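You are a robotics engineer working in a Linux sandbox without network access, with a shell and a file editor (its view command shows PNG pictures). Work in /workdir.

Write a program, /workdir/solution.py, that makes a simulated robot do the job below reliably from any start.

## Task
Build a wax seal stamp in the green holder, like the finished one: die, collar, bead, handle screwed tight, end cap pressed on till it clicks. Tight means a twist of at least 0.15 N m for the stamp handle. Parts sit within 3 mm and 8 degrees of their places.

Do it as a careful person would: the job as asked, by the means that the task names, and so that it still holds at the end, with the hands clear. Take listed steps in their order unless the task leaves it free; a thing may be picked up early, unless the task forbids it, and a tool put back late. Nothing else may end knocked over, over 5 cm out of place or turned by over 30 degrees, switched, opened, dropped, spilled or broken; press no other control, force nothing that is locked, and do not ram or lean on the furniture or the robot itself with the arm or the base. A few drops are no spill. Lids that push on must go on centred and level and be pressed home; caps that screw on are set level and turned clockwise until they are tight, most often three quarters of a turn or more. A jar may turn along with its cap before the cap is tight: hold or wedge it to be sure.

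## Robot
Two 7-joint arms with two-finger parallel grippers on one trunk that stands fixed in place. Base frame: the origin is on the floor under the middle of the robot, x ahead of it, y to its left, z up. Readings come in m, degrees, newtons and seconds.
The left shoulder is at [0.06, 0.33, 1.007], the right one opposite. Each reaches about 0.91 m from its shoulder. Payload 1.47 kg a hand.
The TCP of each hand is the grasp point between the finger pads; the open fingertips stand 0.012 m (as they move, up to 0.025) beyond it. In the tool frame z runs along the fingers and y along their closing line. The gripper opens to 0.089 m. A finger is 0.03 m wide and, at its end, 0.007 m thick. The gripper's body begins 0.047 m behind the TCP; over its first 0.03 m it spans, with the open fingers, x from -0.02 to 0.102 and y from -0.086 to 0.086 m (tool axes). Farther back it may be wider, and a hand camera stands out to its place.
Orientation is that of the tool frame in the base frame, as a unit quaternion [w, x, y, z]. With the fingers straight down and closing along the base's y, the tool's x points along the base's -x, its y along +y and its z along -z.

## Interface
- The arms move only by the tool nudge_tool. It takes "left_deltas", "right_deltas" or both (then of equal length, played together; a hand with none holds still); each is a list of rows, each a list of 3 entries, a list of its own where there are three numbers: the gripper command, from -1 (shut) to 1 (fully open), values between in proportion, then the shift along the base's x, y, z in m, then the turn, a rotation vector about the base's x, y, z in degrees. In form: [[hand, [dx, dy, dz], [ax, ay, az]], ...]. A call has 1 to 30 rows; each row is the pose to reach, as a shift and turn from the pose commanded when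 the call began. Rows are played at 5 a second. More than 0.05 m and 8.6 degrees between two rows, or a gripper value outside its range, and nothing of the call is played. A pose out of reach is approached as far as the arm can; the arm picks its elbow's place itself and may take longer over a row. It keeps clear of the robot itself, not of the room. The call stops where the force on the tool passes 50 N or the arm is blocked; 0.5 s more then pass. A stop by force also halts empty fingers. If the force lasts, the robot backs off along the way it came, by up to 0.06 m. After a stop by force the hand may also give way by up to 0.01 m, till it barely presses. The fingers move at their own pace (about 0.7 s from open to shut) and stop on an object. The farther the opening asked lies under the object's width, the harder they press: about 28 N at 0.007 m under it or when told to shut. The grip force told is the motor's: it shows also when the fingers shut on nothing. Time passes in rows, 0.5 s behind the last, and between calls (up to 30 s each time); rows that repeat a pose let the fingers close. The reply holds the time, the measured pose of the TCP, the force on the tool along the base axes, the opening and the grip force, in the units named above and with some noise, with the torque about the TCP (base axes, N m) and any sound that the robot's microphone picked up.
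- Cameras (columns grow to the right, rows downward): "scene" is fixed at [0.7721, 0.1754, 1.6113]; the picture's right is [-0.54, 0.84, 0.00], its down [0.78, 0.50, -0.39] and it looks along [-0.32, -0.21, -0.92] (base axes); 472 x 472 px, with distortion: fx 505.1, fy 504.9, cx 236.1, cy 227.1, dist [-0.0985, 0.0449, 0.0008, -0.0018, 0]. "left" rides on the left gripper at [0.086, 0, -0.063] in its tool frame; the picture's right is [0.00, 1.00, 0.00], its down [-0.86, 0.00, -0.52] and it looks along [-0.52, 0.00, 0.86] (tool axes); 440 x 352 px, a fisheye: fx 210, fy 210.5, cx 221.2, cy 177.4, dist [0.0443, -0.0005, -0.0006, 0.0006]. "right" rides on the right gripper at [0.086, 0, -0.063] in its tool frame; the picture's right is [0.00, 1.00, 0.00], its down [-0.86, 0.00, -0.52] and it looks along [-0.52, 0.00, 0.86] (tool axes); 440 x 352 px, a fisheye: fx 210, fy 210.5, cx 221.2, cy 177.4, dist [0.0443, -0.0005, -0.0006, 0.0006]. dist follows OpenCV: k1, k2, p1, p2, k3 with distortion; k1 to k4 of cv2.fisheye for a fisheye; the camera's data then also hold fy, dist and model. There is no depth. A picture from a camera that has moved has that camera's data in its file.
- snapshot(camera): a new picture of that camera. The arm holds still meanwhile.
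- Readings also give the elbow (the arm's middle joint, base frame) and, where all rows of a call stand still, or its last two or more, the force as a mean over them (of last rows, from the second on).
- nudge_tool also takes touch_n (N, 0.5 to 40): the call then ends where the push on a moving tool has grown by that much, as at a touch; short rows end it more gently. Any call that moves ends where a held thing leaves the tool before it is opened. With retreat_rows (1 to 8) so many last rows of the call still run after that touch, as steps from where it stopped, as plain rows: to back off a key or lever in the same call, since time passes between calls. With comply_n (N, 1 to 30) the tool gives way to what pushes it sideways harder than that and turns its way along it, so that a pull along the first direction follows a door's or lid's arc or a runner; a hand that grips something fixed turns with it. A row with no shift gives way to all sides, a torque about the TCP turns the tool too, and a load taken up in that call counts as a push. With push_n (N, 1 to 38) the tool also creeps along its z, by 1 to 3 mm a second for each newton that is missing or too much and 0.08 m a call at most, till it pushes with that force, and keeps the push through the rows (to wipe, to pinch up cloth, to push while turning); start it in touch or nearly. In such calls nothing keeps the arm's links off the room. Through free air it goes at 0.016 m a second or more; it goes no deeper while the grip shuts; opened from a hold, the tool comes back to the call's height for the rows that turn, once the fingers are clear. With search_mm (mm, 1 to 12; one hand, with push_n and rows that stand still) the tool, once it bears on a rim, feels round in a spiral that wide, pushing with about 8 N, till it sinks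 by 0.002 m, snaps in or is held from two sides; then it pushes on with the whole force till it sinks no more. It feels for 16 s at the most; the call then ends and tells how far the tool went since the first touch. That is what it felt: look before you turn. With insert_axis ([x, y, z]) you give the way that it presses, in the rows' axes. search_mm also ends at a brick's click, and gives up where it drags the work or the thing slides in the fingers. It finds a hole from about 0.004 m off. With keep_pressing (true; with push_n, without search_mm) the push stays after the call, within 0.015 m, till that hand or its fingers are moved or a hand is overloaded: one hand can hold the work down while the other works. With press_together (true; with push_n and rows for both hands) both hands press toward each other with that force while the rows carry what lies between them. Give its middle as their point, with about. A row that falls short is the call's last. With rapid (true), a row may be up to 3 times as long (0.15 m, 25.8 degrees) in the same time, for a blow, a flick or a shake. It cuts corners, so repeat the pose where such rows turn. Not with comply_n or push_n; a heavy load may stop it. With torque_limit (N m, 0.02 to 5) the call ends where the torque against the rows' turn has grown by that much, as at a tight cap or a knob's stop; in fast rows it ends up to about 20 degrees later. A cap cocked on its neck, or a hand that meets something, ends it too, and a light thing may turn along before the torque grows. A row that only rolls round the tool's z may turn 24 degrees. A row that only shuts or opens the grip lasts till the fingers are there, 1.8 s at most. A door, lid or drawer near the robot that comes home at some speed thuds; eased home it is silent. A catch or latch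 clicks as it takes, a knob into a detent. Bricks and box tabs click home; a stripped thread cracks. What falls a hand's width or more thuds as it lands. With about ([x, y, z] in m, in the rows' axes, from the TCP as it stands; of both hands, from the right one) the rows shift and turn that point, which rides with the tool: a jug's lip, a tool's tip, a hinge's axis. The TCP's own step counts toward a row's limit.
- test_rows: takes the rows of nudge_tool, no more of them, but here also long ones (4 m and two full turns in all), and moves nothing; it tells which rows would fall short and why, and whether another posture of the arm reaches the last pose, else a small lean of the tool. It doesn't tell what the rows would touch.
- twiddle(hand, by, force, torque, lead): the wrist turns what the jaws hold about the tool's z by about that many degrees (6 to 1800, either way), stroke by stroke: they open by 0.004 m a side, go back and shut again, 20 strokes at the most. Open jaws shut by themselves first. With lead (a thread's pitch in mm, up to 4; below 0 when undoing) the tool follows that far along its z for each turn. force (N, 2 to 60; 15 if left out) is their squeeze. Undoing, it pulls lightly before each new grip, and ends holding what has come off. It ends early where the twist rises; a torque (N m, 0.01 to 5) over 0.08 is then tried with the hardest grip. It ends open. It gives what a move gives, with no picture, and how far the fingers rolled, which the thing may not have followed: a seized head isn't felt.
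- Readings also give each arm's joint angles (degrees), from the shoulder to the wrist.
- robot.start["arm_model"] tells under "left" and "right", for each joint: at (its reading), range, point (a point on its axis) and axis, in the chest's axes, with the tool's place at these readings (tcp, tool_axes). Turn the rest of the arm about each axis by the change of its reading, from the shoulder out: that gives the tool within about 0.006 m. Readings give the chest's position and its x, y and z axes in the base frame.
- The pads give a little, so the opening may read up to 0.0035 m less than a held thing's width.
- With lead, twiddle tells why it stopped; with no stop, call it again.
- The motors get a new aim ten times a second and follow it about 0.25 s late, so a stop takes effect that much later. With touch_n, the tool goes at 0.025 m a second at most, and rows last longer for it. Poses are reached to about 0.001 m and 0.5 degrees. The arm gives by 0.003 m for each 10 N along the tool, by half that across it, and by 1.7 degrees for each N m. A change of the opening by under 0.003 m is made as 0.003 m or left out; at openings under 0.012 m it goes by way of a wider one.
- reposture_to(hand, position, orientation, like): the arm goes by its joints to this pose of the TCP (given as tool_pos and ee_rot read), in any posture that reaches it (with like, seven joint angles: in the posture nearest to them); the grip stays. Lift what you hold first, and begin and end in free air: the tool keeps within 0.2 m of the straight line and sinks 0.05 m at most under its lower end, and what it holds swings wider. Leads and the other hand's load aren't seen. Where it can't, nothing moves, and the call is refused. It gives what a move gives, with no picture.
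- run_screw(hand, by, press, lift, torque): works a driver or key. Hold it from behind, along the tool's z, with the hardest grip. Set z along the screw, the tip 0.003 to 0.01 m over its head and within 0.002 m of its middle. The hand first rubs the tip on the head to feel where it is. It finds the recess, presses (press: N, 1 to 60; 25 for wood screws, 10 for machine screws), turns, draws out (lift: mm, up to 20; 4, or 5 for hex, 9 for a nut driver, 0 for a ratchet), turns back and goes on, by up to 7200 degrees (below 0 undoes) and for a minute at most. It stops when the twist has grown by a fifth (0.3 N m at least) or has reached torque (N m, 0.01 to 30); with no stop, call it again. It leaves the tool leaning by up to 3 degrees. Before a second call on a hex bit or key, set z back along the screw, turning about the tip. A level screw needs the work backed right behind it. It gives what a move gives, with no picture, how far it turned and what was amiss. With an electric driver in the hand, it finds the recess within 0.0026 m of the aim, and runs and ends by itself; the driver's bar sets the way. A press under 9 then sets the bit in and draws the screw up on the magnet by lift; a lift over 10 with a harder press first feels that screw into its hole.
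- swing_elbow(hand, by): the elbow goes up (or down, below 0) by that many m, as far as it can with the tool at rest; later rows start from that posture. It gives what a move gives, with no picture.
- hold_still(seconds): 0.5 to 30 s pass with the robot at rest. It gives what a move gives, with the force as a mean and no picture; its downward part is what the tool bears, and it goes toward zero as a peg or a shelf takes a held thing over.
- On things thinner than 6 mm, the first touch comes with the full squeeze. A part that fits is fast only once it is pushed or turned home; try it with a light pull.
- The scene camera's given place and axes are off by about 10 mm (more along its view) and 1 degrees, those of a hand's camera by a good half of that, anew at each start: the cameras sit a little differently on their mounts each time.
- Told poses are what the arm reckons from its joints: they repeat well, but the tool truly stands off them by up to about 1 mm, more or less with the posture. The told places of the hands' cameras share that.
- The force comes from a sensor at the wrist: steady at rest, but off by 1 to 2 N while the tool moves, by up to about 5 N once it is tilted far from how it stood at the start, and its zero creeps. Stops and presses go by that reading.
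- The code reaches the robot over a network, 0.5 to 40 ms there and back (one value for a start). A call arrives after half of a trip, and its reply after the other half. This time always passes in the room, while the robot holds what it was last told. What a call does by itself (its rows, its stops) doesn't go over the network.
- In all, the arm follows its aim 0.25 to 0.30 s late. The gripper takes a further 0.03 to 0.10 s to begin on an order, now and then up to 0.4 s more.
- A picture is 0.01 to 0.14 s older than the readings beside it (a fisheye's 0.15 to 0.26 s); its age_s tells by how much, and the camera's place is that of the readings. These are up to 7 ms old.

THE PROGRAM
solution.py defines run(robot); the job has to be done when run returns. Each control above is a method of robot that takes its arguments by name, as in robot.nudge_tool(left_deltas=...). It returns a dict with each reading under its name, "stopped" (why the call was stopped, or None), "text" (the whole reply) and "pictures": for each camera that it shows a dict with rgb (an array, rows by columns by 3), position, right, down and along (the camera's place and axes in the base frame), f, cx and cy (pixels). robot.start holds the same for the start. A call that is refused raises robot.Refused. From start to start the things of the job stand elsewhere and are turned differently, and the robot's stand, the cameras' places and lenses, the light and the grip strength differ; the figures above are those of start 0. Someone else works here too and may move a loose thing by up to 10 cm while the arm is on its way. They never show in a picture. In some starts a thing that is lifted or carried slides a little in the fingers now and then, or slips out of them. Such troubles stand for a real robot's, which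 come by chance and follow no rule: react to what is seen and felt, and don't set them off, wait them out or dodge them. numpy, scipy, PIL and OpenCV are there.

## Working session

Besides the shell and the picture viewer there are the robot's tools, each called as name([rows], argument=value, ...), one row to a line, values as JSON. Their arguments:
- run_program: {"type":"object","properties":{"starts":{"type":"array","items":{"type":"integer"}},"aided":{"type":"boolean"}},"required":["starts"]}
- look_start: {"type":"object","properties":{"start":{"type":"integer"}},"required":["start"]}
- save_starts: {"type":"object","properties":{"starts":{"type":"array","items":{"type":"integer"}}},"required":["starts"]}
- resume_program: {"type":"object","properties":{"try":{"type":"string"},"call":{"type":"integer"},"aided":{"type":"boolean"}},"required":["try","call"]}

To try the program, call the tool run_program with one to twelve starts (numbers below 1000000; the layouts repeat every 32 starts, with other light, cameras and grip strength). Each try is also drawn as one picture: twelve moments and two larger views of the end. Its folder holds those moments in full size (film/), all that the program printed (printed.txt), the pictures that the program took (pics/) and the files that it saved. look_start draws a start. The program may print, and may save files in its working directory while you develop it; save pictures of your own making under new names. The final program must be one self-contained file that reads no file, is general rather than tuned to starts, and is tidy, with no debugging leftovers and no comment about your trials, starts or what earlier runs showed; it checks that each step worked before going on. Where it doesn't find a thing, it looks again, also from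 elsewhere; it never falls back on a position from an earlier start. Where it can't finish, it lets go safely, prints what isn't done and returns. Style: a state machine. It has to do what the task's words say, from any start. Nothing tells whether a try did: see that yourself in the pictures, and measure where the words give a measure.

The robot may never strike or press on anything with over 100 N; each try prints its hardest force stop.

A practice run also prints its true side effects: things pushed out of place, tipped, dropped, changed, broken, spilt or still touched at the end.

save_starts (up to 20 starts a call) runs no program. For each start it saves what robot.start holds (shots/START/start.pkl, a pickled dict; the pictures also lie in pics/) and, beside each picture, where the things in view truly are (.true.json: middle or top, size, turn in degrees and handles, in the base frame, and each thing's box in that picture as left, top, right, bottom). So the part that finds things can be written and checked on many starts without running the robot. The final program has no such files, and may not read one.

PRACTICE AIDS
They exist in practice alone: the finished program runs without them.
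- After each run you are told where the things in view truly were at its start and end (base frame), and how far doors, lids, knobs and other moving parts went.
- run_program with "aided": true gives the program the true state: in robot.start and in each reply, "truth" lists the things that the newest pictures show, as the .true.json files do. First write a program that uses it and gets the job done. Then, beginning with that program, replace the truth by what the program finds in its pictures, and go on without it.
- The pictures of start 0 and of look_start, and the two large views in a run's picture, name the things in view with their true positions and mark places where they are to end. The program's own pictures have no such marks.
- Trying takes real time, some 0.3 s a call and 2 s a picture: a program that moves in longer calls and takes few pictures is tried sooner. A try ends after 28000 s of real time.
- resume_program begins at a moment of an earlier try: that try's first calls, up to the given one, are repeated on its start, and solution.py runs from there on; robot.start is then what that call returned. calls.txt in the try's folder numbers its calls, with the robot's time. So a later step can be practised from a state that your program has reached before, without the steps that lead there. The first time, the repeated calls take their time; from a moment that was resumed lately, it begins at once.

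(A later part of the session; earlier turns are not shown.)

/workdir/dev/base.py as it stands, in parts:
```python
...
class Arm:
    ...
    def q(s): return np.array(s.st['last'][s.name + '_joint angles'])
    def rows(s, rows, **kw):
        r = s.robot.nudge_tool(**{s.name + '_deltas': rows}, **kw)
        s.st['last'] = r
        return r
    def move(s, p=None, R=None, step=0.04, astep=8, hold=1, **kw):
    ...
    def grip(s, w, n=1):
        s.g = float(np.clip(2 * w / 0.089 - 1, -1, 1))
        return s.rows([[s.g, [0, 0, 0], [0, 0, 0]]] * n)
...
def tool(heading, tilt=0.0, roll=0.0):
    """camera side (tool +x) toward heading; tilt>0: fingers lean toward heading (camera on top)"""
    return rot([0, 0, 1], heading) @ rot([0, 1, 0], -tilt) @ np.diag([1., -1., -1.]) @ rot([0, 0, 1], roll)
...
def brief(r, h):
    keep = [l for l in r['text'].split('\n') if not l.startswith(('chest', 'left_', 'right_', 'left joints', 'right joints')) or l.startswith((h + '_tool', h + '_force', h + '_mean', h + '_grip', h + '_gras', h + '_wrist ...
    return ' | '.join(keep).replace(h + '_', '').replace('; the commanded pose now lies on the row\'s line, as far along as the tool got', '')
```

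resume_program(try="runs/008_start0", call=108, aided=true)

```text
start 0: the program ran to its end; ended at 276 s after 22 calls; force stops 0; side effects: none; picture: runs/009_start0/film.png
truly, at the start (base frame, m): die holder middle [0.574, 0.085, 0.773], turned 12.0 degrees; square bee die middle [0.618, 0.201, 0.784], turned 67.0 degrees; stamp collar middle [0.669, 0.158, 0.766], turned 174.0 degrees; porcelain bead middle [0.755, -0.029, 0.766], turned 69.0 degrees; stamp handle middle [0.584, -0.114, 0.775], turned -77.0 degrees; brass end cap middle [0.74, 0.114, 0.766], turned -140.0 degrees; finished seal stamp middle [0.69, -0.165, 0.811], turned -100.0 degrees
truly, at the end (base frame, m): die holder middle [0.572, 0.086, 0.773], turned 13.0 degrees; square bee die middle [0.572, 0.086, 0.806], turned 101.0 degrees; stamp collar middle [0.573, 0.087, 0.801], turned -179.0 degrees; porcelain bead middle [0.572, 0.087, 0.813], turned 74.0 degrees; stamp handle middle [0.572, 0.086, 0.849], turned -73.0 degrees; brass end cap middle [0.74, 0.114, 0.766], turned -140.0 degrees; finished seal stamp middle [0.69, -0.165, 0.811], turned -100.0 degrees; manila tag card middle [0.924, 0.066, 0.768], turned -80.0 degrees; grey receipt card middle [0.924, 0.013, 0.769], turned -92.0 degrees; sleigh envelope middle [0.904, -0.074, 0.766], turned -113.0 degrees; postage stamp middle [0.956, 0.041, 0.771], turned -125.0 degrees; vellum stamp envelope middle [0.973, 0.035, 0.772], turned -97.0 degrees; postage stamp middle [0.971, 0.05, 0.771], turned -63.0 degrees; teddy bear envelope middle [0.943, -0.082, 0.766], turned -113.0 degrees; kraft paper bag middle [0.992, 0.061, 0.769], turned -90.0 degrees; postage stamp middle [0.99, 0.057, 0.771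], turned -61.0 degrees
truly, parts that move: red diamond book cover turns from 0 (shut) to 178 (open) degrees: -0 at the start, -0 to -0 on the way, -0 at the end; top check of the blue pad turns from 0 (shut) to 170 (open) degrees: -0 at the start, -0 to -0 on the way, -0 at the end; top check of the purple pad turns from 0 (shut) to 170 (open) degrees: -0 at the start, -0 to -0 on the way, -0 at the end
7, 0.807], 102.0, 1), ('n bead', [0.572, 0.088, 0.814], 76.0, 1), ('handle', [0.572, 0.088, 0.853], 16.0, 1)]
turn clock: 194.2 | tool_pos: [0.573, 0.0875, 0.8761] | force: [-0.7, -1.7, 2.6] | wrist_torque: [-0.16, 0.0, 0.01] | grip_width: 0.0316 | grasp_force: 27.6 j7 -148.3
      [('holder', [0.572, 0.086, 0.773], 13.0, 0), ('ee die', [0.573, 0.087, 0.807], 102.0, 2), ('n bead', [0.573, 0.088, 0.814], 76.0, 2), ('handle', [0.574, 0.087, 0.853], -74.0, 2)]
open clock: 195.4 | tool_pos: [0.5736, 0.0878, 0.8751] | force: [0.2, -0.1, 0.1] | mean force: [-0.1, -0.24, 0.66] | wrist_torque: [0.0, 0.03, 0.0] | grip_width: 0.0452 | grasp_force: 0.2 j7 -148.0
      [('holder', [0.572, 0.086, 0.773], 13.0, 0), ('ee die', [0.572, 0.087, 0.806], 102.0, 0), ('n bead', [0.572, 0.088, 0.813], 76.0, 0), ('handle', [0.572, 0.087, 0.853], -74.0, 0)]
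back clock: 201.0 | tool_pos: [0.5734, 0.0879, 0.8754] | force: [0.0, 0.0, 0.0] | mean force: [0.19, -0.04, 0.07] | wrist_torque: [-0.01, 0.0, 0.0] | grip_width: 0.0452 | grasp_force: 0.0 j7 21.0
      [('holder', [0.572, 0.086, 0.773], 13.0, 0), ('ee die', [0.572, 0.087, 0.806], 102.0, 0), ('n bead', [0.572, 0.088, 0.813], 76.0, 0), ('handle', [0.572, 0.087, 0.853], -74.0, 0)]
twiddle clock: 220.8 | tool_pos: [0.5714, 0.0865, 0.8744] | force: [0.1, -0.3, 0.2] | mean force: [0.05, -0.31, 0.08] | wrist_torque: [0.03, 0.02, 0.01] | grip_width: 0.0472 | grasp_force: 0.0 | fingers rolled: 360.0 | strokes: 3 j7 -148.5
      [('holder', [0.572, 0.086, 0.773], 13.0, 0), ('ee die', [0.572, 0.086, 0.806], 101.0, 0), ('n bead', [0.572, 0.087, 0.813], 74.0, 0), ('handle', [0.572, 0.086, 0.852], -73.0, 0)]
twiddle clock: 248.2 | tool_pos: [0.5718, 0.0866, 0.8736] | force: [-0.2, -0.3, 0.2] | mean force: [-0.1, -0.37, 0.23] | wrist_torque: [0.03, -0.02, 0.01] | grip_width: 0.0472 | grasp_force: 0.1 | fingers rolled: 360.0 | strokes: 3 j7 -148.6
      [('holder', [0.572, 0.086, 0.773], 13.0, 0), ('ee die', [0.572, 0.086, 0.806], 101.0, 0), ('n bead', [0.572, 0.087, 0.813], 74.0, 0), ('handle', [0.572, 0.086, 0.85], -73.0, 0)]
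twiddle clock: 276.0 | tool_pos: [0.5719, 0.0868, 0.8728] | force: [0.1, -0.2, 0.1] | mean force: [0.01, -0.4, 0.09] | wrist_torque: [0.02, 0.02, 0.0] | grip_width: 0.0472 | grasp_force: 0.0 | fingers rolled: 360.0 | strokes: 3 j7 -148.7
      [('holder', [0.572, 0.086, 0.773], 13.0, 0), ('ee die', [0.572, 0.086, 0.806], 101.0, 0), ('n bead', [0.572, 0.087, 0.813], 74.0, 0), ('handle', [0.572, 0.086, 0.849], -73.0, 0)]
```

```bash
cd /workdir && head -9 runs/009_start0/printed.txt | cut -c1-260; tail -2 runs/009_start0/calls.txt; cat > dev/e8.py <<'E'
def run(robot):
    st = {'last': robot.start}
    L = Arm(robot, 'left', st)
    def P(tag, r): 
        print(tag, brief(r, 'left'), 'j7', L.q[6])
        r = robot.snapshot(camera='left')
        print('     ', [(t['name'][-6:], t['centre'], t['yaw'], t['tilt']) for t in r['truth'] if t['name'].split()[-1] in ('handle', 'holder', 'die')])
    r = robot.twiddle(hand='left', by=540, force=15, torque=0.07, lead=1.25); st['last'] = r
    P('twiddle', r)
    L.g = 2 * 0.047 / 0.089 - 1
    P('back', L.move(L.p, tool(20), hold=2))
    P('grip', L.grip(0.02, 3))
    for lim in (0.1, 0.2, 0.3, 0.4):
        P('press', L.rows([[L.g, [0, 0, 0], [0, 0, 0]]] * 4, push_n=10, keep_pressing=True))
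        P('turn %.1f' % lim, L.rows([[L.g, [0, 0, 0], [0, 0, -1 * (i + 1)]] for i in range(30)], push_n=10, torque_limit=lim, keep_pressing=True))
        r = robot.hold_still(seconds=0.5); st['last'] = r; print(brief(r, 'left'))
E
cat dev/base.py dev/e8.py > solution.py
```

```text
open clock: 181.8 | tool_pos: [0.5739, 0.0879, 0.8746] | force: [0.1, 0.1, 0.0] | mean force: [0.05, -0.32, 0.05] | wrist_torque: [-0.02, 0.01, 0.0] | grip_width: 0.0449 | grasp_force: 0.0 j7 -7.0
      [('holder', [0.572, 0.086, 0.773], 13.0, 0), ('ee die', [0.572, 0.086, 0.806], 104.0, 0), ('n bead', [0.572, 0.087, 0.813], 77.0, 0), ('handle', [0.572, 0.086, 0.854], -164.0, 0)]
back clock: 185.7 | tool_pos: [0.5737, 0.0885, 0.8771] | force: [0.2, 0.1, 0.1] | mean force: [0.08, -0.12, 0.13] | wrist_torque: [-0.03, 0.03, 0.0] | grip_width: 0.0449 | grasp_force: 0.1 j7 106.3
      [('holder', [0.572, 0.086, 0.773], 13.0, 0), ('ee die', [0.572, 0.086, 0.806], 104.0, 0), ('n bead', [0.572, 0.087, 0.813], 77.0, 0), ('handle', [0.572, 0.086, 0.854], -164.0, 0)]
grip clock: 187.1 | tool_pos: [0.5737, 0.0885, 0.8772] | force: [0.0, -0.1, 0.2] | mean force: [-0.02, -0.11, 0.2] | wrist_torque: [0.0, -0.01, -0.01] | grip_width: 0.032 | grasp_force: 27.4 j7 106.3
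      [('holder', [0.572, 0.086, 0.773], 13.0, 0), ('ee die', [0.572, 0.086, 0.807], 104.0, 1), ('n bead', [0.573, 0.087, 0.814], 77.0, 1), ('handle', [0.574, 0.087, 0.854], -164.0, 1)]
turn clock: 189.5 | tool_pos: [0.5736, 0.0862, 0.8765] | force: [-0.5, -2.1, 3.4] | wrist_torque: [-0.23, 0.06, 0.03] | grip_width: 0.0316 | grasp_force: 26.9 j7 21.0
      [('holder', [0.572, 0.086, 0.773], 13.0, 0), ('ee die', [0.572, 0.086, 0.807], 101.0, 0), ('n bead', [0.572, 0.087, 0.814], 75.0, 0), ('handle', [0.572, 0.086, 0.854], 106.0, 0)]
turn clock: 191.9 | tool_pos: [0.5718, 0.0867, 0.8762] | force: [-1.8, -1.8, 3.0] | wrist_torque: [-0.08, 0.19, 0.03] | grip_width: 0.0316 | grasp_force: 27.9 j7 -64.1
129 276.0 s twiddle
130 276.0 s snapshot
```

resume_program(try="runs/009_start0", call=130, aided=true)

```text
start 0: the program ran to its end; ended at 333 s after 26 calls; force stops 0; side effects: ss handle is still touched; picture: runs/010_start0/film.png
truly, at the start (base frame, m): die holder middle [0.574, 0.085, 0.773], turned 12.0 degrees; square bee die middle [0.618, 0.201, 0.784], turned 67.0 degrees; stamp collar middle [0.669, 0.158, 0.766], turned 174.0 degrees; porcelain bead middle [0.755, -0.029, 0.766], turned 69.0 degrees; stamp handle middle [0.584, -0.114, 0.775], turned -77.0 degrees; brass end cap middle [0.74, 0.114, 0.766], turned -140.0 degrees; finished seal stamp middle [0.69, -0.165, 0.811], turned -100.0 degrees
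truly, at the end (base frame, m): die holder middle [0.572, 0.086, 0.773], turned 12.0 degrees; square bee die middle [0.573, 0.086, 0.807], turned 100.0 degrees; stamp collar middle [0.574, 0.087, 0.802], turned -179.0 degrees; porcelain bead middle [0.574, 0.087, 0.814], turned 73.0 degrees; stamp handle middle [0.576, 0.086, 0.85], turned 163.0 degrees; brass end cap middle [0.74, 0.114, 0.766], turned -140.0 degrees; finished seal stamp middle [0.69, -0.165, 0.811], turned -100.0 degrees; manila tag card middle [0.924, 0.066, 0.768], turned -80.0 degrees; grey receipt card middle [0.924, 0.013, 0.769], turned -92.0 degrees; sleigh envelope middle [0.904, -0.074, 0.766], turned -113.0 degrees; vellum stamp envelope middle [0.973, 0.035, 0.772], turned -97.0 degrees; teddy bear envelope middle [0.943, -0.082, 0.766], turned -113.0 degrees; kraft paper bag middle [0.992, 0.061, 0.769], turned -90.0 degrees; letter paper middle [0.996, 0.085, 0.766], turned -91.0 degrees; drawing paper middle [0.996, 0.106, 0.765], turned -91.0 degrees; cactus envelope middle [0.978, -0.095, 0.766], turned -114.0 degrees
, ('ee die', [0.573, 0.086, 0.807], 103.0, 1), ('handle', [0.574, 0.086, 0.849], -177.0, 1)]
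turn 0.2 clock: 312.3 | tool_pos: [0.5752, 0.0867, 0.8718] | force: [-0.4, -0.3, 0.1] | wrist_torque: [-0.04, 0.0, 0.01] | grip_width: 0.0312 | grasp_force: 27.7 | stopped in row 9 (left hand): the torque grew by the amount asked; the commanded pose is now the measured one j7 37.8
      [('holder', [0.572, 0.086, 0.773], 12.0, 0), ('ee die', [0.573, 0.086, 0.807], 101.0, 2), ('handle', [0.574, 0.087, 0.849], 179.0, 2)]
clock: 313.3 | tool_pos: [0.5752, 0.0867, 0.8718] | force: [-0.7, -0.3, 0.4] | mean force: [-0.63, -0.25, 0.37] | wrist_torque: [0.01, 0.01, 0.01] | grip_width: 0.0312 | grasp_force: 27.7
press clock: 314.6 | tool_pos: [0.5764, 0.087, 0.8719] | force: [-3.4, 1.7, 10.4] | mean force: [-3.01, 1.46, 8.45] | wrist_torque: [0.15, 0.15, 0.06] | grip_width: 0.0312 | grasp_force: 27.6 j7 38.1
      [('holder', [0.572, 0.086, 0.773], 12.0, 0), ('ee die', [0.573, 0.086, 0.807], 101.0, 3), ('handle', [0.575, 0.087, 0.849], 179.0, 3)]
turn 0.3 clock: 320.3 | tool_pos: [0.5772, 0.0867, 0.8715] | force: [-0.4, -0.2, 0.7] | wrist_torque: [0.0, -0.05, 0.13] | grip_width: 0.0312 | grasp_force: 27.9 | stopped in row 16 (left hand): the torque grew by the amount asked; the commanded pose is now the measured one j7 24.5
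      [('holder', [0.572, 0.086, 0.773], 12.0, 0), ('ee die', [0.573, 0.086, 0.807], 101.0, 3), ('handle', [0.576, 0.087, 0.849], 169.0, 3)]
clock: 321.3 | tool_pos: [0.5773, 0.0867, 0.8715] | force: [-0.3, -0.1, 0.7] | mean force: [-0.53, -0.13, 0.54] | wrist_torque: [0.04, 0.01, 0.11] | grip_width: 0.0312 | grasp_force: 27.1
press clock: 322.7 | tool_pos: [0.5788, 0.0866, 0.8715] | force: [-3.1, 1.6, 10.2] | mean force: [-2.86, 1.37, 8.41] | wrist_torque: [0.1, 0.14, 0.12] | grip_width: 0.0312 | grasp_force: 28.3 j7 24.5
      [('holder', [0.572, 0.086, 0.773], 12.0, 0), ('ee die', [0.574, 0.086, 0.807], 101.0, 5), ('handle', [0.577, 0.086, 0.85], 169.0, 5)]
turn 0.4 clock: 331.6 | tool_pos: [0.5792, 0.0845, 0.8682] | force: [-2.3, -1.3, 10.8] | wrist_torque: [-0.12, 0.05, 0.37] | grip_width: 0.0316 | grasp_force: 28.1 j7 -3.7
      [('holder', [0.572, 0.086, 0.773], 12.0, 0), ('ee die', [0.573, 0.086, 0.807], 100.0, 4), ('handle', [0.576, 0.086, 0.85], 163.0, 4)]
clock: 332.6 | tool_pos: [0.5791, 0.0845, 0.8682] | force: [-2.3, -1.2, 10.8] | mean force: [-2.12, -1.17, 10.84] | wrist_torque: [-0.14, 0.04, 0.29] | grip_width: 0.0316 | grasp_force: 28.2
```

```bash
cd /workdir && cat runs/010_start0/printed.txt | cut -c1-400 | sed 's/wrist_torque/tq/; s/grip_width/w/; s/grasp_force/gf/; s/the force on the tool changed by as much as was asked/TOUCH/'; tail -3 runs/010_start0/calls.txt
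```

```text
twiddle clock: 299.6 | tool_pos: [0.5721, 0.0863, 0.8723] | force: [-0.1, -0.2, 0.0] | mean force: [-0.12, -0.15, 0.03] | tq: [0.02, -0.02, 0.01] | w: 0.0468 | gf: 0.0 | fingers rolled: 81.0 | strokes: 3 | stopped: the twist at the wrist rose to the torque asked for j7 -19.2
      [('holder', [0.572, 0.086, 0.773], 13.0, 0), ('ee die', [0.572, 0.086, 0.806], 104.0, 0), ('handle', [0.572, 0.086, 0.849], -176.0, 0)]
back clock: 302.4 | tool_pos: [0.5723, 0.0864, 0.8724] | force: [0.0, -0.4, 0.0] | mean force: [-0.01, -0.37, 0.06] | tq: [0.05, 0.01, 0.01] | w: 0.0468 | gf: 0.1 j7 46.7
      [('holder', [0.572, 0.086, 0.773], 13.0, 0), ('ee die', [0.572, 0.086, 0.806], 104.0, 0), ('handle', [0.572, 0.086, 0.849], -176.0, 0)]
grip clock: 303.7 | tool_pos: [0.5723, 0.0864, 0.8725] | force: [0.0, -0.5, 0.3] | mean force: [0.07, -0.49, 0.14] | tq: [0.02, -0.02, 0.01] | w: 0.0316 | gf: 27.4 j7 46.7
      [('holder', [0.572, 0.086, 0.773], 13.0, 0), ('ee die', [0.572, 0.086, 0.807], 104.0, 0), ('handle', [0.572, 0.086, 0.849], -176.0, 0)]
press clock: 305.1 | tool_pos: [0.573, 0.0862, 0.8722] | force: [-4.0, 2.0, 10.8] | mean force: [-3.2, 1.48, 8.5] | tq: [0.16, 0.2, -0.06] | w: 0.0316 | gf: 27.2 j7 46.6
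      [('holder', [0.572, 0.086, 0.773], 13.0, 0), ('ee die', [0.572, 0.086, 0.807], 104.0, 1), ('handle', [0.573, 0.086, 0.849], -176.0, 1)]
turn 0.1 clock: 306.4 | tool_pos: [0.5731, 0.0867, 0.8721] | force: [-0.7, 0.0, 1.1] | tq: [0.03, -0.03, 0.01] | w: 0.0316 | gf: 28.6 | stopped in row 4 (left hand): the torque grew by the amount asked; the commanded pose is now the measured one j7 44.2
      [('holder', [0.572, 0.086, 0.773], 13.0, 0), ('ee die', [0.572, 0.086, 0.807], 102.0, 0), ('handle', [0.573, 0.086, 0.849], -178.0, 0)]
clock: 307.4 | tool_pos: [0.5732, 0.0866, 0.8722] | force: [-0.5, -0.1, 0.4] | mean force: [-0.51, -0.06, 0.35] | tq: [0.02, 0.0, 0.01] | w: 0.0316 | gf: 27.6
press clock: 308.8 | tool_pos: [0.5742, 0.0864, 0.8719] | force: [-3.7, 2.0, 10.7] | mean force: [-3.27, 1.61, 8.55] | tq: [0.16, 0.19, 0.0] | w: 0.0316 | gf: 27.7 j7 44.3
      [('holder', [0.572, 0.086, 0.773], 13.0, 0), ('ee die', [0.573, 0.086, 0.807], 103.0, 1), ('handle', [0.574, 0.086, 0.849], -177.0, 1)]
turn 0.2 clock: 312.3 | tool_pos: [0.5752, 0.0867, 0.8718] | force: [-0.4, -0.3, 0.1] | tq: [-0.04, 0.0, 0.01] | w: 0.0312 | gf: 27.7 | stopped in row 9 (left hand): the torque grew by the amount asked; the commanded pose is now the measured one j7 37.8
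      [('holder', [0.572, 0.086, 0.773], 12.0, 0), ('ee die', [0.573, 0.086, 0.807], 101.0, 2), ('handle', [0.574, 0.087, 0.849], 179.0, 2)]
clock: 313.3 | tool_pos: [0.5752, 0.0867, 0.8718] | force: [-0.7, -0.3, 0.4] | mean force: [-0.63, -0.25, 0.37] | tq: [0.01, 0.01, 0.01] | w: 0.0312 | gf: 27.7
press clock: 314.6 | tool_pos: [0.5764, 0.087, 0.8719] | force: [-3.4, 1.7, 10.4] | mean force: [-3.01, 1.46, 8.45] | tq: [0.15, 0.15, 0.06] | w: 0.0312 | gf: 27.6 j7 38.1
      [('holder', [0.572, 0.086, 0.773], 12.0, 0), ('ee die', [0.573, 0.086, 0.807], 101.0, 3), ('handle', [0.575, 0.087, 0.849], 179.0, 3)]
turn 0.3 clock: 320.3 | tool_pos: [0.5772, 0.0867, 0.8715] | force: [-0.4, -0.2, 0.7] | tq: [0.0, -0.05, 0.13] | w: 0.0312 | gf: 27.9 | stopped in row 16 (left hand): the torque grew by the amount asked; the commanded pose is now the measured one j7 24.5
      [('holder', [0.572, 0.086, 0.773], 12.0, 0), ('ee die', [0.573, 0.086, 0.807], 101.0, 3), ('handle', [0.576, 0.087, 0.849], 169.0, 3)]
clock: 321.3 | tool_pos: [0.5773, 0.0867, 0.8715] | force: [-0.3, -0.1, 0.7] | mean force: [-0.53, -0.13, 0.54] | tq: [0.04, 0.01, 0.11] | w: 0.0312 | gf: 27.1
press clock: 322.7 | tool_pos: [0.5788, 0.0866, 0.8715] | force: [-3.1, 1.6, 10.2] | mean force: [-2.86, 1.37, 8.41] | tq: [0.1, 0.14, 0.12] | w: 0.0312 | gf: 28.3 j7 24.5
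      [('holder', [0.572, 0.086, 0.773], 12.0, 0), ('ee die', [0.574, 0.086, 0.807], 101.0, 5), ('handle', [0.577, 0.086, 0.85], 169.0, 5)]
turn 0.4 clock: 331.6 | tool_pos: [0.5792, 0.0845, 0.8682] | force: [-2.3, -1.3, 10.8] | tq: [-0.12, 0.05, 0.37] | w: 0.0316 | gf: 28.1 j7 -3.7
      [('holder', [0.572, 0.086, 0.773], 12.0, 0), ('ee die', [0.573, 0.086, 0.807], 100.0, 4), ('handle', [0.576, 0.086, 0.85], 163.0, 4)]
clock: 332.6 | tool_pos: [0.5791, 0.0845, 0.8682] | force: [-2.3, -1.2, 10.8] | mean force: [-2.12, -1.17, 10.84] | tq: [-0.14, 0.04, 0.29] | w: 0.0316 | gf: 28.2
154 331.6 s nudge_tool
155 331.6 s snapshot
156 332.6 s hold_still
```

```bash
cd /workdir; ls; ls dev runs; wc -l dev/*.py; cat dev/base.py
```

```text
dev
pics
runs
shots
solution.py
start0
dev:
ba.py
base.py
cam.py
e1.py
e2.py
e3.py
e4.py
e5.py
e6.py
e7.py
e8.py
g.py
h.py
h2.py
h3.py
list.py
m0.png
m1.png
m2.png
m3.png
mont.py
mount0.pkl
mount0b.pkl
prof.py
prof2.py
show.py
v.png
vis0.py
z.py

runs:
003_start0
004_start0
005_start0
006_start0
007_start0
008_start0
009_start0
010_start0
   63 dev/ba.py
   62 dev/base.py
   32 dev/cam.py
   31 dev/e1.py
   37 dev/e2.py
   74 dev/e3.py
   35 dev/e4.py
   13 dev/e5.py
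   69 dev/e6.py
   18 dev/e7.py
   16 dev/e8.py
    9 dev/g.py
   70 dev/h.py
   18 dev/h2.py
   58 dev/h3.py
   10 dev/list.py
   11 dev/mont.py
   21 dev/prof.py
   14 dev/prof2.py
   15 dev/show.py
   90 dev/vis0.py
    8 dev/z.py
  774 total
import numpy as np, cv2, pickle, time, os
from scipy.spatial.transform import Rotation as Rot

def quat_R(q):
    return Rot.from_quat([q[1], q[2], q[3], q[0]]).as_matrix()
def R_quat(R):
    x, y, z, w = Rot.from_matrix(R).as_quat()
    return [float(w), float(x), float(y), float(z)]
def rot(axis, deg):
    a = np.asarray(axis, float)
    return Rot.from_rotvec(a / np.linalg.norm(a) * np.radians(deg)).as_matrix()
DOWN = np.diag([-1., 1., -1.])
def down(yaw=0, pitch=0):
    return rot([0, 0, 1], yaw) @ rot([0, 1, 0], pitch) @ DOWN

class Arm:
    def __init__(s, robot, name, st):
        s.robot, s.name, s.st = robot, name, st
        s.g = 2 * st['last'][name + '_grip_width'] / 0.089 - 1
        s.g = min(1, s.g + 0.01)
    @property
    def p(s): return np.array(s.st['last'][s.name + '_tool_pos'])
    @property
    def R(s): return quat_R(s.st['last'][s.name + '_ee_rot'])
    @property
    def w(s): return s.st['last'][s.name + '_grip_width']
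    @property
    def f(s): return np.array(s.st['last'][s.name + '_force'])
    @property
    def q(s): return np.array(s.st['last'][s.name + '_joint angles'])
    def rows(s, rows, **kw):
        r = s.robot.nudge_tool(**{s.name + '_deltas': rows}, **kw)
        s.st['last'] = r
        return r
    def move(s, p=None, R=None, step=0.04, astep=8, hold=1, **kw):
        p = s.p if p is None else np.array(p, float)
        R = s.R if R is None else R
        while True:
            d = p - s.p
            rv = np.degrees(Rot.from_matrix(R @ s.R.T).as_rotvec())
            n = max(1, int(np.ceil(max(np.linalg.norm(d) / step, np.linalg.norm(rv) / astep))))
            m = min(n, 30 - hold)
            rows = [[s.g, (d * (i + 1) / n).tolist(), (rv * (i + 1) / n).tolist()] for i in range(m)]
            r = s.rows(rows + [rows[-1]] * hold, **kw)
            if m == n or r['stopped']:
                return r
    def grip(s, w, n=1):
        s.g = float(np.clip(2 * w / 0.089 - 1, -1, 1))
        return s.rows([[s.g, [0, 0, 0], [0, 0, 0]]] * n)
    def snap(s):
        r = s.robot.snapshot(camera=s.name)
        return r['pictures'][s.name]

def tool(heading, tilt=0.0, roll=0.0):
    """camera side (tool +x) toward heading; tilt>0: fingers lean toward heading (camera on top)"""
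    return rot([0, 0, 1], heading) @ rot([0, 1, 0], -tilt) @ np.diag([1., -1., -1.]) @ rot([0, 0, 1], roll)
CAM_P = np.array([0.086, 0, -0.063]); CAM_A = np.array([-0.5175, 0, 0.8557])
def view_pose(c, R, dist):
    return np.array(c) - R @ CAM_A * dist - R @ CAM_P
def brief(r, h):
    keep = [l for l in r['text'].split('\n') if not l.startswith(('chest', 'left_', 'right_', 'left joints', 'right joints')) or l.startswith((h + '_tool', h + '_force', h + '_mean', h + '_grip', h + '_gras', h + '_wrist'))]
    return ' | '.join(keep).replace(h + '_', '').replace('; the commanded pose now lies on the row\'s line, as far along as the tool got', '')
```

```bash
cd /workdir; cat dev/vis0.py; cat dev/h3.py; cat dev/e6.py
```

```text
import numpy as np, cv2
from scipy.spatial.transform import Rotation as Rot
def unit(v):
    v=np.asarray(v,float); return v/(np.linalg.norm(v,axis=-1,keepdims=True)+1e-12)
def rv(v): return Rot.from_rotvec(v).as_matrix()
class View:
    def __init__(s,pic,mount=None):
        s.p0=np.array(pic['position'],float)
        u,_,v=np.linalg.svd(np.array([pic['right'],pic['down'],pic['along']],float).T); s.R0=u@v
        s.f=np.array([pic['f'],pic['fy']]); s.c=np.array([pic['cx'],pic['cy']]); s.k=np.array(pic['dist'],float); s.fish=pic['model']=='fisheye'
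        s.rgb=pic['rgb'].astype(np.float32)
        s.mount=np.zeros(6) if mount is None else mount
    @property
    def p(s): return s.p0+s.R0@s.mount[:3]
    @property
    def R(s): return s.R0@rv(s.mount[3:])
    def project(s,P):
        q=(np.asarray(P)-s.p)@s.R
        x,y,z=q[...,0],q[...,1],q[...,2]; k=s.k
        if s.fish:
            r=np.hypot(x,y)+1e-12; t=np.arctan2(r,z); t2=t*t
            d=t*(1+t2*(k[0]+t2*(k[1]+t2*(k[2]+t2*k[3]))))/r
            return np.stack([x*d,y*d],-1)*s.f+s.c
        x=x/z;y=y/z;r2=x*x+y*y
        d=1+r2*(k[0]+r2*(k[1]+r2*k[4]))
        return np.stack([x*d+2*k[2]*x*y+k[3]*(r2+2*x*x),y*d+k[2]*(r2+2*y*y)+2*k[3]*x*y],-1)*s.f+s.c
    def sample(s,img,uv):
        uv=uv.astype(np.float32)
        return cv2.remap(img,uv[...,0],uv[...,1],cv2.INTER_CUBIC,borderMode=cv2.BORDER_REPLICATE)
class Box:
    def __init__(s,half,z0,z1,pocket=0):
        s.h=np.array([half,half,(z1-z0)/2]); s.c=np.array([0,0,(z0+z1)/2]); s.pocket=pocket
    def inside(s,P,m=0):
        d=np.abs(P-s.c); r=(d<s.h+m).all(-1)
        if s.pocket: r&=~(d[...,:2]<s.pocket-m).all(-1)
        return r
    def contour(s,eye,n=12):
        out=[]; E=np.eye(3); e=eye-s.c
        for a in range(3):
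            b,c=(a+1)%3,(a+2)%3
            for sb in(-1,1):
                for sc in(-1,1):
                    vb,vc=sb*e[b]>s.h[b],sc*e[c]>s.h[c]
                    if not(vb or vc): continue
                    t=np.linspace(-0.88,0.88,n if a<2 else 3)*s.h[a]*(1 if a<2 else 0.6)
                    P=s.c+t[:,None]*E[a]+sb*s.h[b]*E[b]+sc*s.h[c]*E[c]
                    out+= [np.r_[p,E[a],sb*E[b]+sc*E[c],vb!=vc] for p in P]
        if s.pocket:
            for a in range(2):
                for sb in(-1,1):
                    t=np.linspace(-0.8,0.8,n//2)*s.pocket
                    P=s.c+t[:,None]*E[a]+sb*s.pocket*E[1-a]+s.h[2]*E[2]
                    out+=[np.r_[p,E[a],E[2],0] for p in P]
        return np.array(out)
class Lathe:
    def __init__(s,prof,bore=0):
        s.prof=np.array(prof,float); s.bore=bore
    def inside(s,P,m=0):
        r=np.hypot(P[...,0],P[...,1]); z=P[...,2]; p=s.prof
        return (z>p[0,1]-m)&(z<p[-1,1]+m)&(r<np.interp(z,p[:,1],p[:,0])+m)
    def contour(s,eye,n=40):
        p=np.vstack([[0,s.prof[0,1]],s.prof,[0,s.prof[-1,1]]])
        d=np.diff(p,axis=0); N=unit(np.c_[d[:,1],-d[:,0]])
        rho,phi0=np.hypot(eye[0],eye[1]),np.arctan2(eye[1],eye[0])
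        off=N[:,0]*p[:-1,0]-N[:,1]*(eye[2]-p[:-1,1])
        phi=np.arange(n)*2*np.pi/n; cs=np.cos(phi-phi0)
        face=N[:,0,None]*rho*cs-off[:,None]>0
        out=[]
        for j in range(1,len(p)-1):
            if N[j-1,0]*N[j,1]-N[j-1,1]*N[j,0]<=0: continue
            sil=face[j-1]!=face[j]; keep=sil|(face[j]&(N[j-1]@N[j]<0.5))
            m=N[j-1]+N[j]; c,sn=np.cos(phi[keep]),np.sin(phi[keep]); o=np.ones_like(c)
            out.append(np.c_[p[j,0]*c,p[j,0]*sn,p[j,1]*o,-sn,c,0*o,m[0]*c,m[0]*sn,m[1]*o,sil[keep]])
        for j in range(len(d)):
            if N[j,0]*rho<=abs(off[j]): continue
            k=max(1,int(np.linalg.norm(d[j])/0.0015)); q=p[j]+d[j]*((np.arange(k)+0.5)/k)[:,None]; o=np.ones(k)
            for a in phi0+np.array([-1,1])*np.arccos(off[j]/(N[j,0]*rho)):
                c,sn=np.cos(a),np.sin(a); t=unit(d[j])
                out.append(np.c_[q[:,0]*c,q[:,0]*sn,q[:,1],t[0]*c*o,t[0]*sn*o,t[1]*o,N[j,0]*c*o,N[j,0]*sn*o,N[j,1]*o,o])
        if s.bore and eye[2]>p[-1,1]:
            c,sn=np.cos(phi[::2]),np.sin(phi[::2]); o=np.ones_like(c)
            out.append(np.c_[s.bore*c,s.bore*sn,p[-1,1]*o,-sn,c,0*o,-c,-sn,0*o,0*o])
        return np.vstack(out)
def contour(shape,p,R,view):
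    eye=(view.p-p)@R
    C=np.vstack([b.contour(eye) for b in shape])
    ray=unit(eye-C[:,:3])
    S=C[:,None,:3]+ray[:,None]*np.arange(0.0007,0.06,0.0007)[:,None]
    vis=~np.any([b.inside(S,-0.0002).any(1) for b in shape],0)
    return C[vis]
import sys; sys.path.insert(0,'dev')
from base import *; from vis0 import *
import warnings; warnings.simplefilter('ignore')
def calib(pics,free,verbose=True):
    mount=np.zeros(6)
    V=[View(p,mount) for p in pics]
    def shape(d): return [Box(d[0],0,d[1]),Box(d[2],d[1],d[3],d[4])]
    x=np.r_[np.zeros(6),0.574,0.085,0.76,np.radians(12),0.0425,0.020,0.0232,0.027,0.0132,0.001,0]
    def pts(x):
        mount[:]=x[:6]; return x[6:9],rv([0,0,x[9]])
    for it,L in enumerate([14,10,6,4,3,2.5,2.5,2.5]):
        J=[];r=[];tag=[]
        for v in V:
            p,R=pts(x); sh=shape(x[10:]); C=contour(sh,p,R,v)
            d0=x[10:].copy()
            isb=(np.abs(C[:,:2]).max(1)>d0[0]-1e-6); isp=(np.abs(C[:,:2]).max(1)<d0[4]+1e-6)
            sil=(C[:,9]>0)&isb
            m=sil if it<3 else isp|sil
            C,isb,isp,sil=C[m],isb[m],isp[m],sil[m]
            P=C[:,:3]@R.T+p
            ray=unit(P-v.p); o=unit(np.cross(C[:,3:6]@R.T,ray)); o*=np.sign((o*(C[:,6:9]@R.T)).sum(1))[:,None]
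            uv=v.project(P); t=unit(v.project(P+1e-4*C[:,3:6]@R.T)-uv); n=np.c_[t[:,1],-t[:,0]]
            n*=np.sign(((v.project(P+1e-4*o)-uv)*n).sum(1))[:,None]
            def proj(x):
                p,R=pts(x); d=x[10:]
                Q=C[:,:3].copy()
                Q[:,:2]*=np.where(isb,d[0]/d0[0],np.where(isp,d[4]/d0[4],d[2]/d0[2]))[:,None]
                Q[:,2]*=np.where(isb,d[1]/d0[1],d[3]/d0[3])
                return v.project((Q-sil[:,None]*d[5]*C[:,6:9])@R.T+p+sil[:,None]*o*d[5])+n*sil[:,None]*d[6]*1000
            uv=proj(x)
            ts=np.arange(-L-2,L+2.01,0.25)
            prof=np.mean([v.sample(v.rgb,uv[:,None]+n[:,None]*ts[:,None]+t[:,None]*k) for k in(-1,0,1)],0)
            g=np.linalg.norm(prof[:,10:-6]-prof[:,6:-10],axis=-1)
            gr=np.clip((prof[...,1]-prof[...,0])/(prof.sum(-1)+30)/0.06,0,1)
            st=np.clip(gr[:,:-16]-gr[:,16:],0,1)
            sc=np.where(sil[:,None],np.sqrt(g)*st,g)
            i=np.clip(sc.argmax(1),1,sc.shape[1]-2); a=np.arange(len(i))
            w=np.clip(np.arange(-4,5)+i[:,None],0,g.shape[1]-1); G=g[a[:,None],w]; G=np.maximum(G-0.5*G.max(1,keepdims=True),0)
            off=(ts[8:-8][w]*G).sum(1)/(G.sum(1)+1e-9)
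            ok=np.where(sil,st[a,i]>0.3,g[a,i]>8)
            Jv=np.array([((proj(x+1e-5*e)-uv)*n).sum(1)/1e-5 for e in np.eye(len(x))]).T
            J.append(Jv[ok]); r.append(off[ok]); tag.append(sil[ok])
        J=np.vstack(J); r=np.concatenate(r); tag=np.concatenate(tag)
        pr=np.r_[[1/0.01]*3,[1/0.02]*3,[0]*4,[1/0.002 if it>2 and f else 1e7 for f in free]]
        dx=np.zeros(len(x))
        for k in range(10):
            w=1/(1+((r-J@dx)/(L/6))**2)
            A=J.T@(J*w[:,None])+np.diag(pr**2)*0.1
            dx=np.linalg.solve(A,J.T@(w*r))
        x+=dx
    print(len(r),np.median(np.abs(r[tag])).round(3),np.median(np.abs(r[~tag])).round(3),np.round(x[:3]*1e3,2),np.round(np.degrees(x[3:6]),2),np.round(x[6:9],4),np.degrees(x[9]).round(2),np.round(x[10:]*1e3,2))
    return x
if __name__=='__main__':
    a=pickle.load(open('runs/004_start0/out.pkl','rb')); b=pickle.load(open('runs/006_start0/out.pkl','rb'))
    Lp=[o['pic'] for o in a+b if o['tag']=='holder' and o['hand']=='left']; Rp=[o['pic'] for o in b if o['tag']=='holder' and o['hand']=='right']
    for free in ([1,1,0,1,1,1,0],[0,1,0,1,1,1,1],[0,1,0,1,1,1,0]):
        xl=calib(Lp,free); xr=calib(Rp,free)
    pickle.dump(dict(left=xl[:6],right=xr[:6]),open('dev/mount0.pkl','wb'))
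def run(robot):
    st = {'last': robot.start}
    L, Rr = Arm(robot, 'left', st), Arm(robot, 'right', st)
    T = {}
    out = []
    def upd(r):
        for t in r['truth']: T[t['name'].split()[-1]] = t
    upd(robot.start)
    def rec(tag, arm):
        r = robot.snapshot(camera=arm.name); upd(r)
        out.append(dict(tag=tag, hand=arm.name, pic=r['pictures'][arm.name], last={k: v for k, v in st['last'].items() if k not in ('pictures',)}))
        print('  pic', tag, T[tag]['centre'], T[tag]['yaw'], T[tag]['tilt'], 'holder', T['holder']['centre'], T['holder']['yaw'])
    def P(tag, r, a=L): print(tag, brief(r, a.name))
    def C(n): return np.array(T[n]['centre']) + [0, 0.001, 0]
    still = lambda a, n=3: [[a.g, [0, 0, 0], [0, 0, 0]]] * n
    st['last'] = robot.reposture_to(hand='right', position=[0.42, -0.35, 1.05], orientation=R_quat(tool(0)))
    st['last'] = robot.reposture_to(hand='left', position=[0.48, 0.2, 1.0], orientation=R_quat(tool(-20)))
    def pick(a, n, R, pad, h, w, wopen):
        for k in range(4):
            c = C(n); g = np.array([c[0], c[1], 0.76 + h]) - R @ pad
            a.g = 2 * wopen / 0.089 - 1
            a.move([g[0], g[1], 0.92], R)
            a.move(g + [0, 0, 0.03], hold=3); rec(n, a)
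            if np.linalg.norm(C(n) - c) > 0.002: print('moved'); a.move([g[0], g[1], 0.92], R); continue
            P('down', a.move(g, step=0.01, hold=3, touch_n=4), a)
            P('grip', a.grip(w - 0.009, 3), a); rec(n, a)
            off = a.p - [c[0], c[1], 0.76]
            r = a.move(a.p + [0, 0, 0.05], step=0.01, hold=3); P('lift', r, a); rec(n, a)
            if not r['stopped']: return off
    def put(n, off, R, z0, z1, dx=0):
        H = C('holder' if n == 'die' else 'die'); H[0] += dx
        L.move([L.p[0], L.p[1], z0 + 0.02 + off[2]])
        L.move(np.array([H[0], H[1], z0 + 0.02]) + off, R)
        L.move(np.array([H[0], H[1], z0 + 0.004]) + off, hold=3, step=0.01); rec(n, L)
        P('down', L.move(np.array([H[0], H[1], z1 - 0.002]) + off, step=0.002, touch_n=3)); rec(n, L)
        if L.p[2] - off[2] > z1 + 0.002:
            P('search', L.rows(still(L), push_n=8, search_mm=4, insert_axis=[0, 0, -1])); rec(n, L)
            P('down', L.move(np.array([L.p[0], L.p[1], z1 - 0.002 + off[2]]), step=0.002, touch_n=3)); rec(n, L)
    def release(a, n, w):
        P('open', a.grip(w, 2), a)
        a.move(a.p + [0, 0, 0.06], step=0.01, hold=3); rec(n, a)
    off = pick(L, 'die', tool(-23), np.array([0, 0, 0.025]), 0.005, 0.025, 0.042)
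    put('die', off, tool(12), 0.787, 0.782); release(L, 'die', 0.04)
    off = pick(L, 'collar', tool(-20), np.array([0, 0, 0.025]), 0.002, 0.02, 0.04)
    put('collar', off, L.R, 0.831, 0.794, 0.0015); release(L, 'collar', 0.04)
    off = pick(L, 'bead', tool(-27, 20), np.array([-0.008, 0, 0.022]), 0.0065, 0.026, 0.044)
    put('bead', off, L.R, 0.831, 0.806); release(L, 'bead', 0.04)
    L.move([0.45, 0.3, 1.0], tool(-20))
    # handle
    a = np.array([np.cos(np.radians(103)) * np.sin(np.radians(82)), np.sin(np.radians(103)) * np.sin(np.radians(82)), np.cos(np.radians(82))])
    R = tool(103, -30); pad = np.array([0, 0, 0.018])
    g = np.array(T['handle']['centre']) + [0.001, 0, 0] + a * 0.0155
    Rr.g = 0.2
    Rr.move([0.55, -0.12, 0.95], tool(103, 0)); p = g - R @ pad
    P('h', Rr.move([p[0], p[1], 0.9], R), Rr)
    P('h', Rr.move(p + [0, 0, 0.03], hold=3), Rr); rec('handle', Rr)
    P('down', Rr.move(p, step=0.005, hold=3, touch_n=4), Rr); rec('handle', Rr)
    P('grip', Rr.grip(0.02, 3), Rr); rec('handle', Rr)
    P('lift', Rr.move(Rr.p + [0, 0, 0.06], step=0.01, hold=3), Rr); rec('handle', Rr)
    R2 = tool(10, 52); spot = np.array([0.58, -0.05, 0.76 + 0.0445]) - R2 @ pad
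    P('turn', Rr.move(spot + [0, 0, 0.05], R2, hold=3), Rr); rec('handle', Rr)
    P('set', Rr.move(spot + [0, 0, 0.006], hold=1, step=0.01), Rr)
    P('set', Rr.move(spot - [0, 0, 0.006], step=0.001, touch_n=2), Rr); rec('handle', Rr)
    P('open', Rr.grip(0.055, 2), Rr)
    Rr.move(Rr.p - Rr.R[:, 2] * 0.05, hold=3, step=0.01); rec('handle', Rr)
    Rr.move(Rr.p + [0, 0, 0.08]); Rr.move([0.42, -0.35, 1.05], tool(0))
    off = pick(L, 'handle', tool(-35), np.array([0, 0, 0.025]), 0.028, 0.032, 0.05)
    put('handle', off, L.R, 0.831, 0.819)
    pickle.dump(out, open('out.pkl', 'wb'))
```

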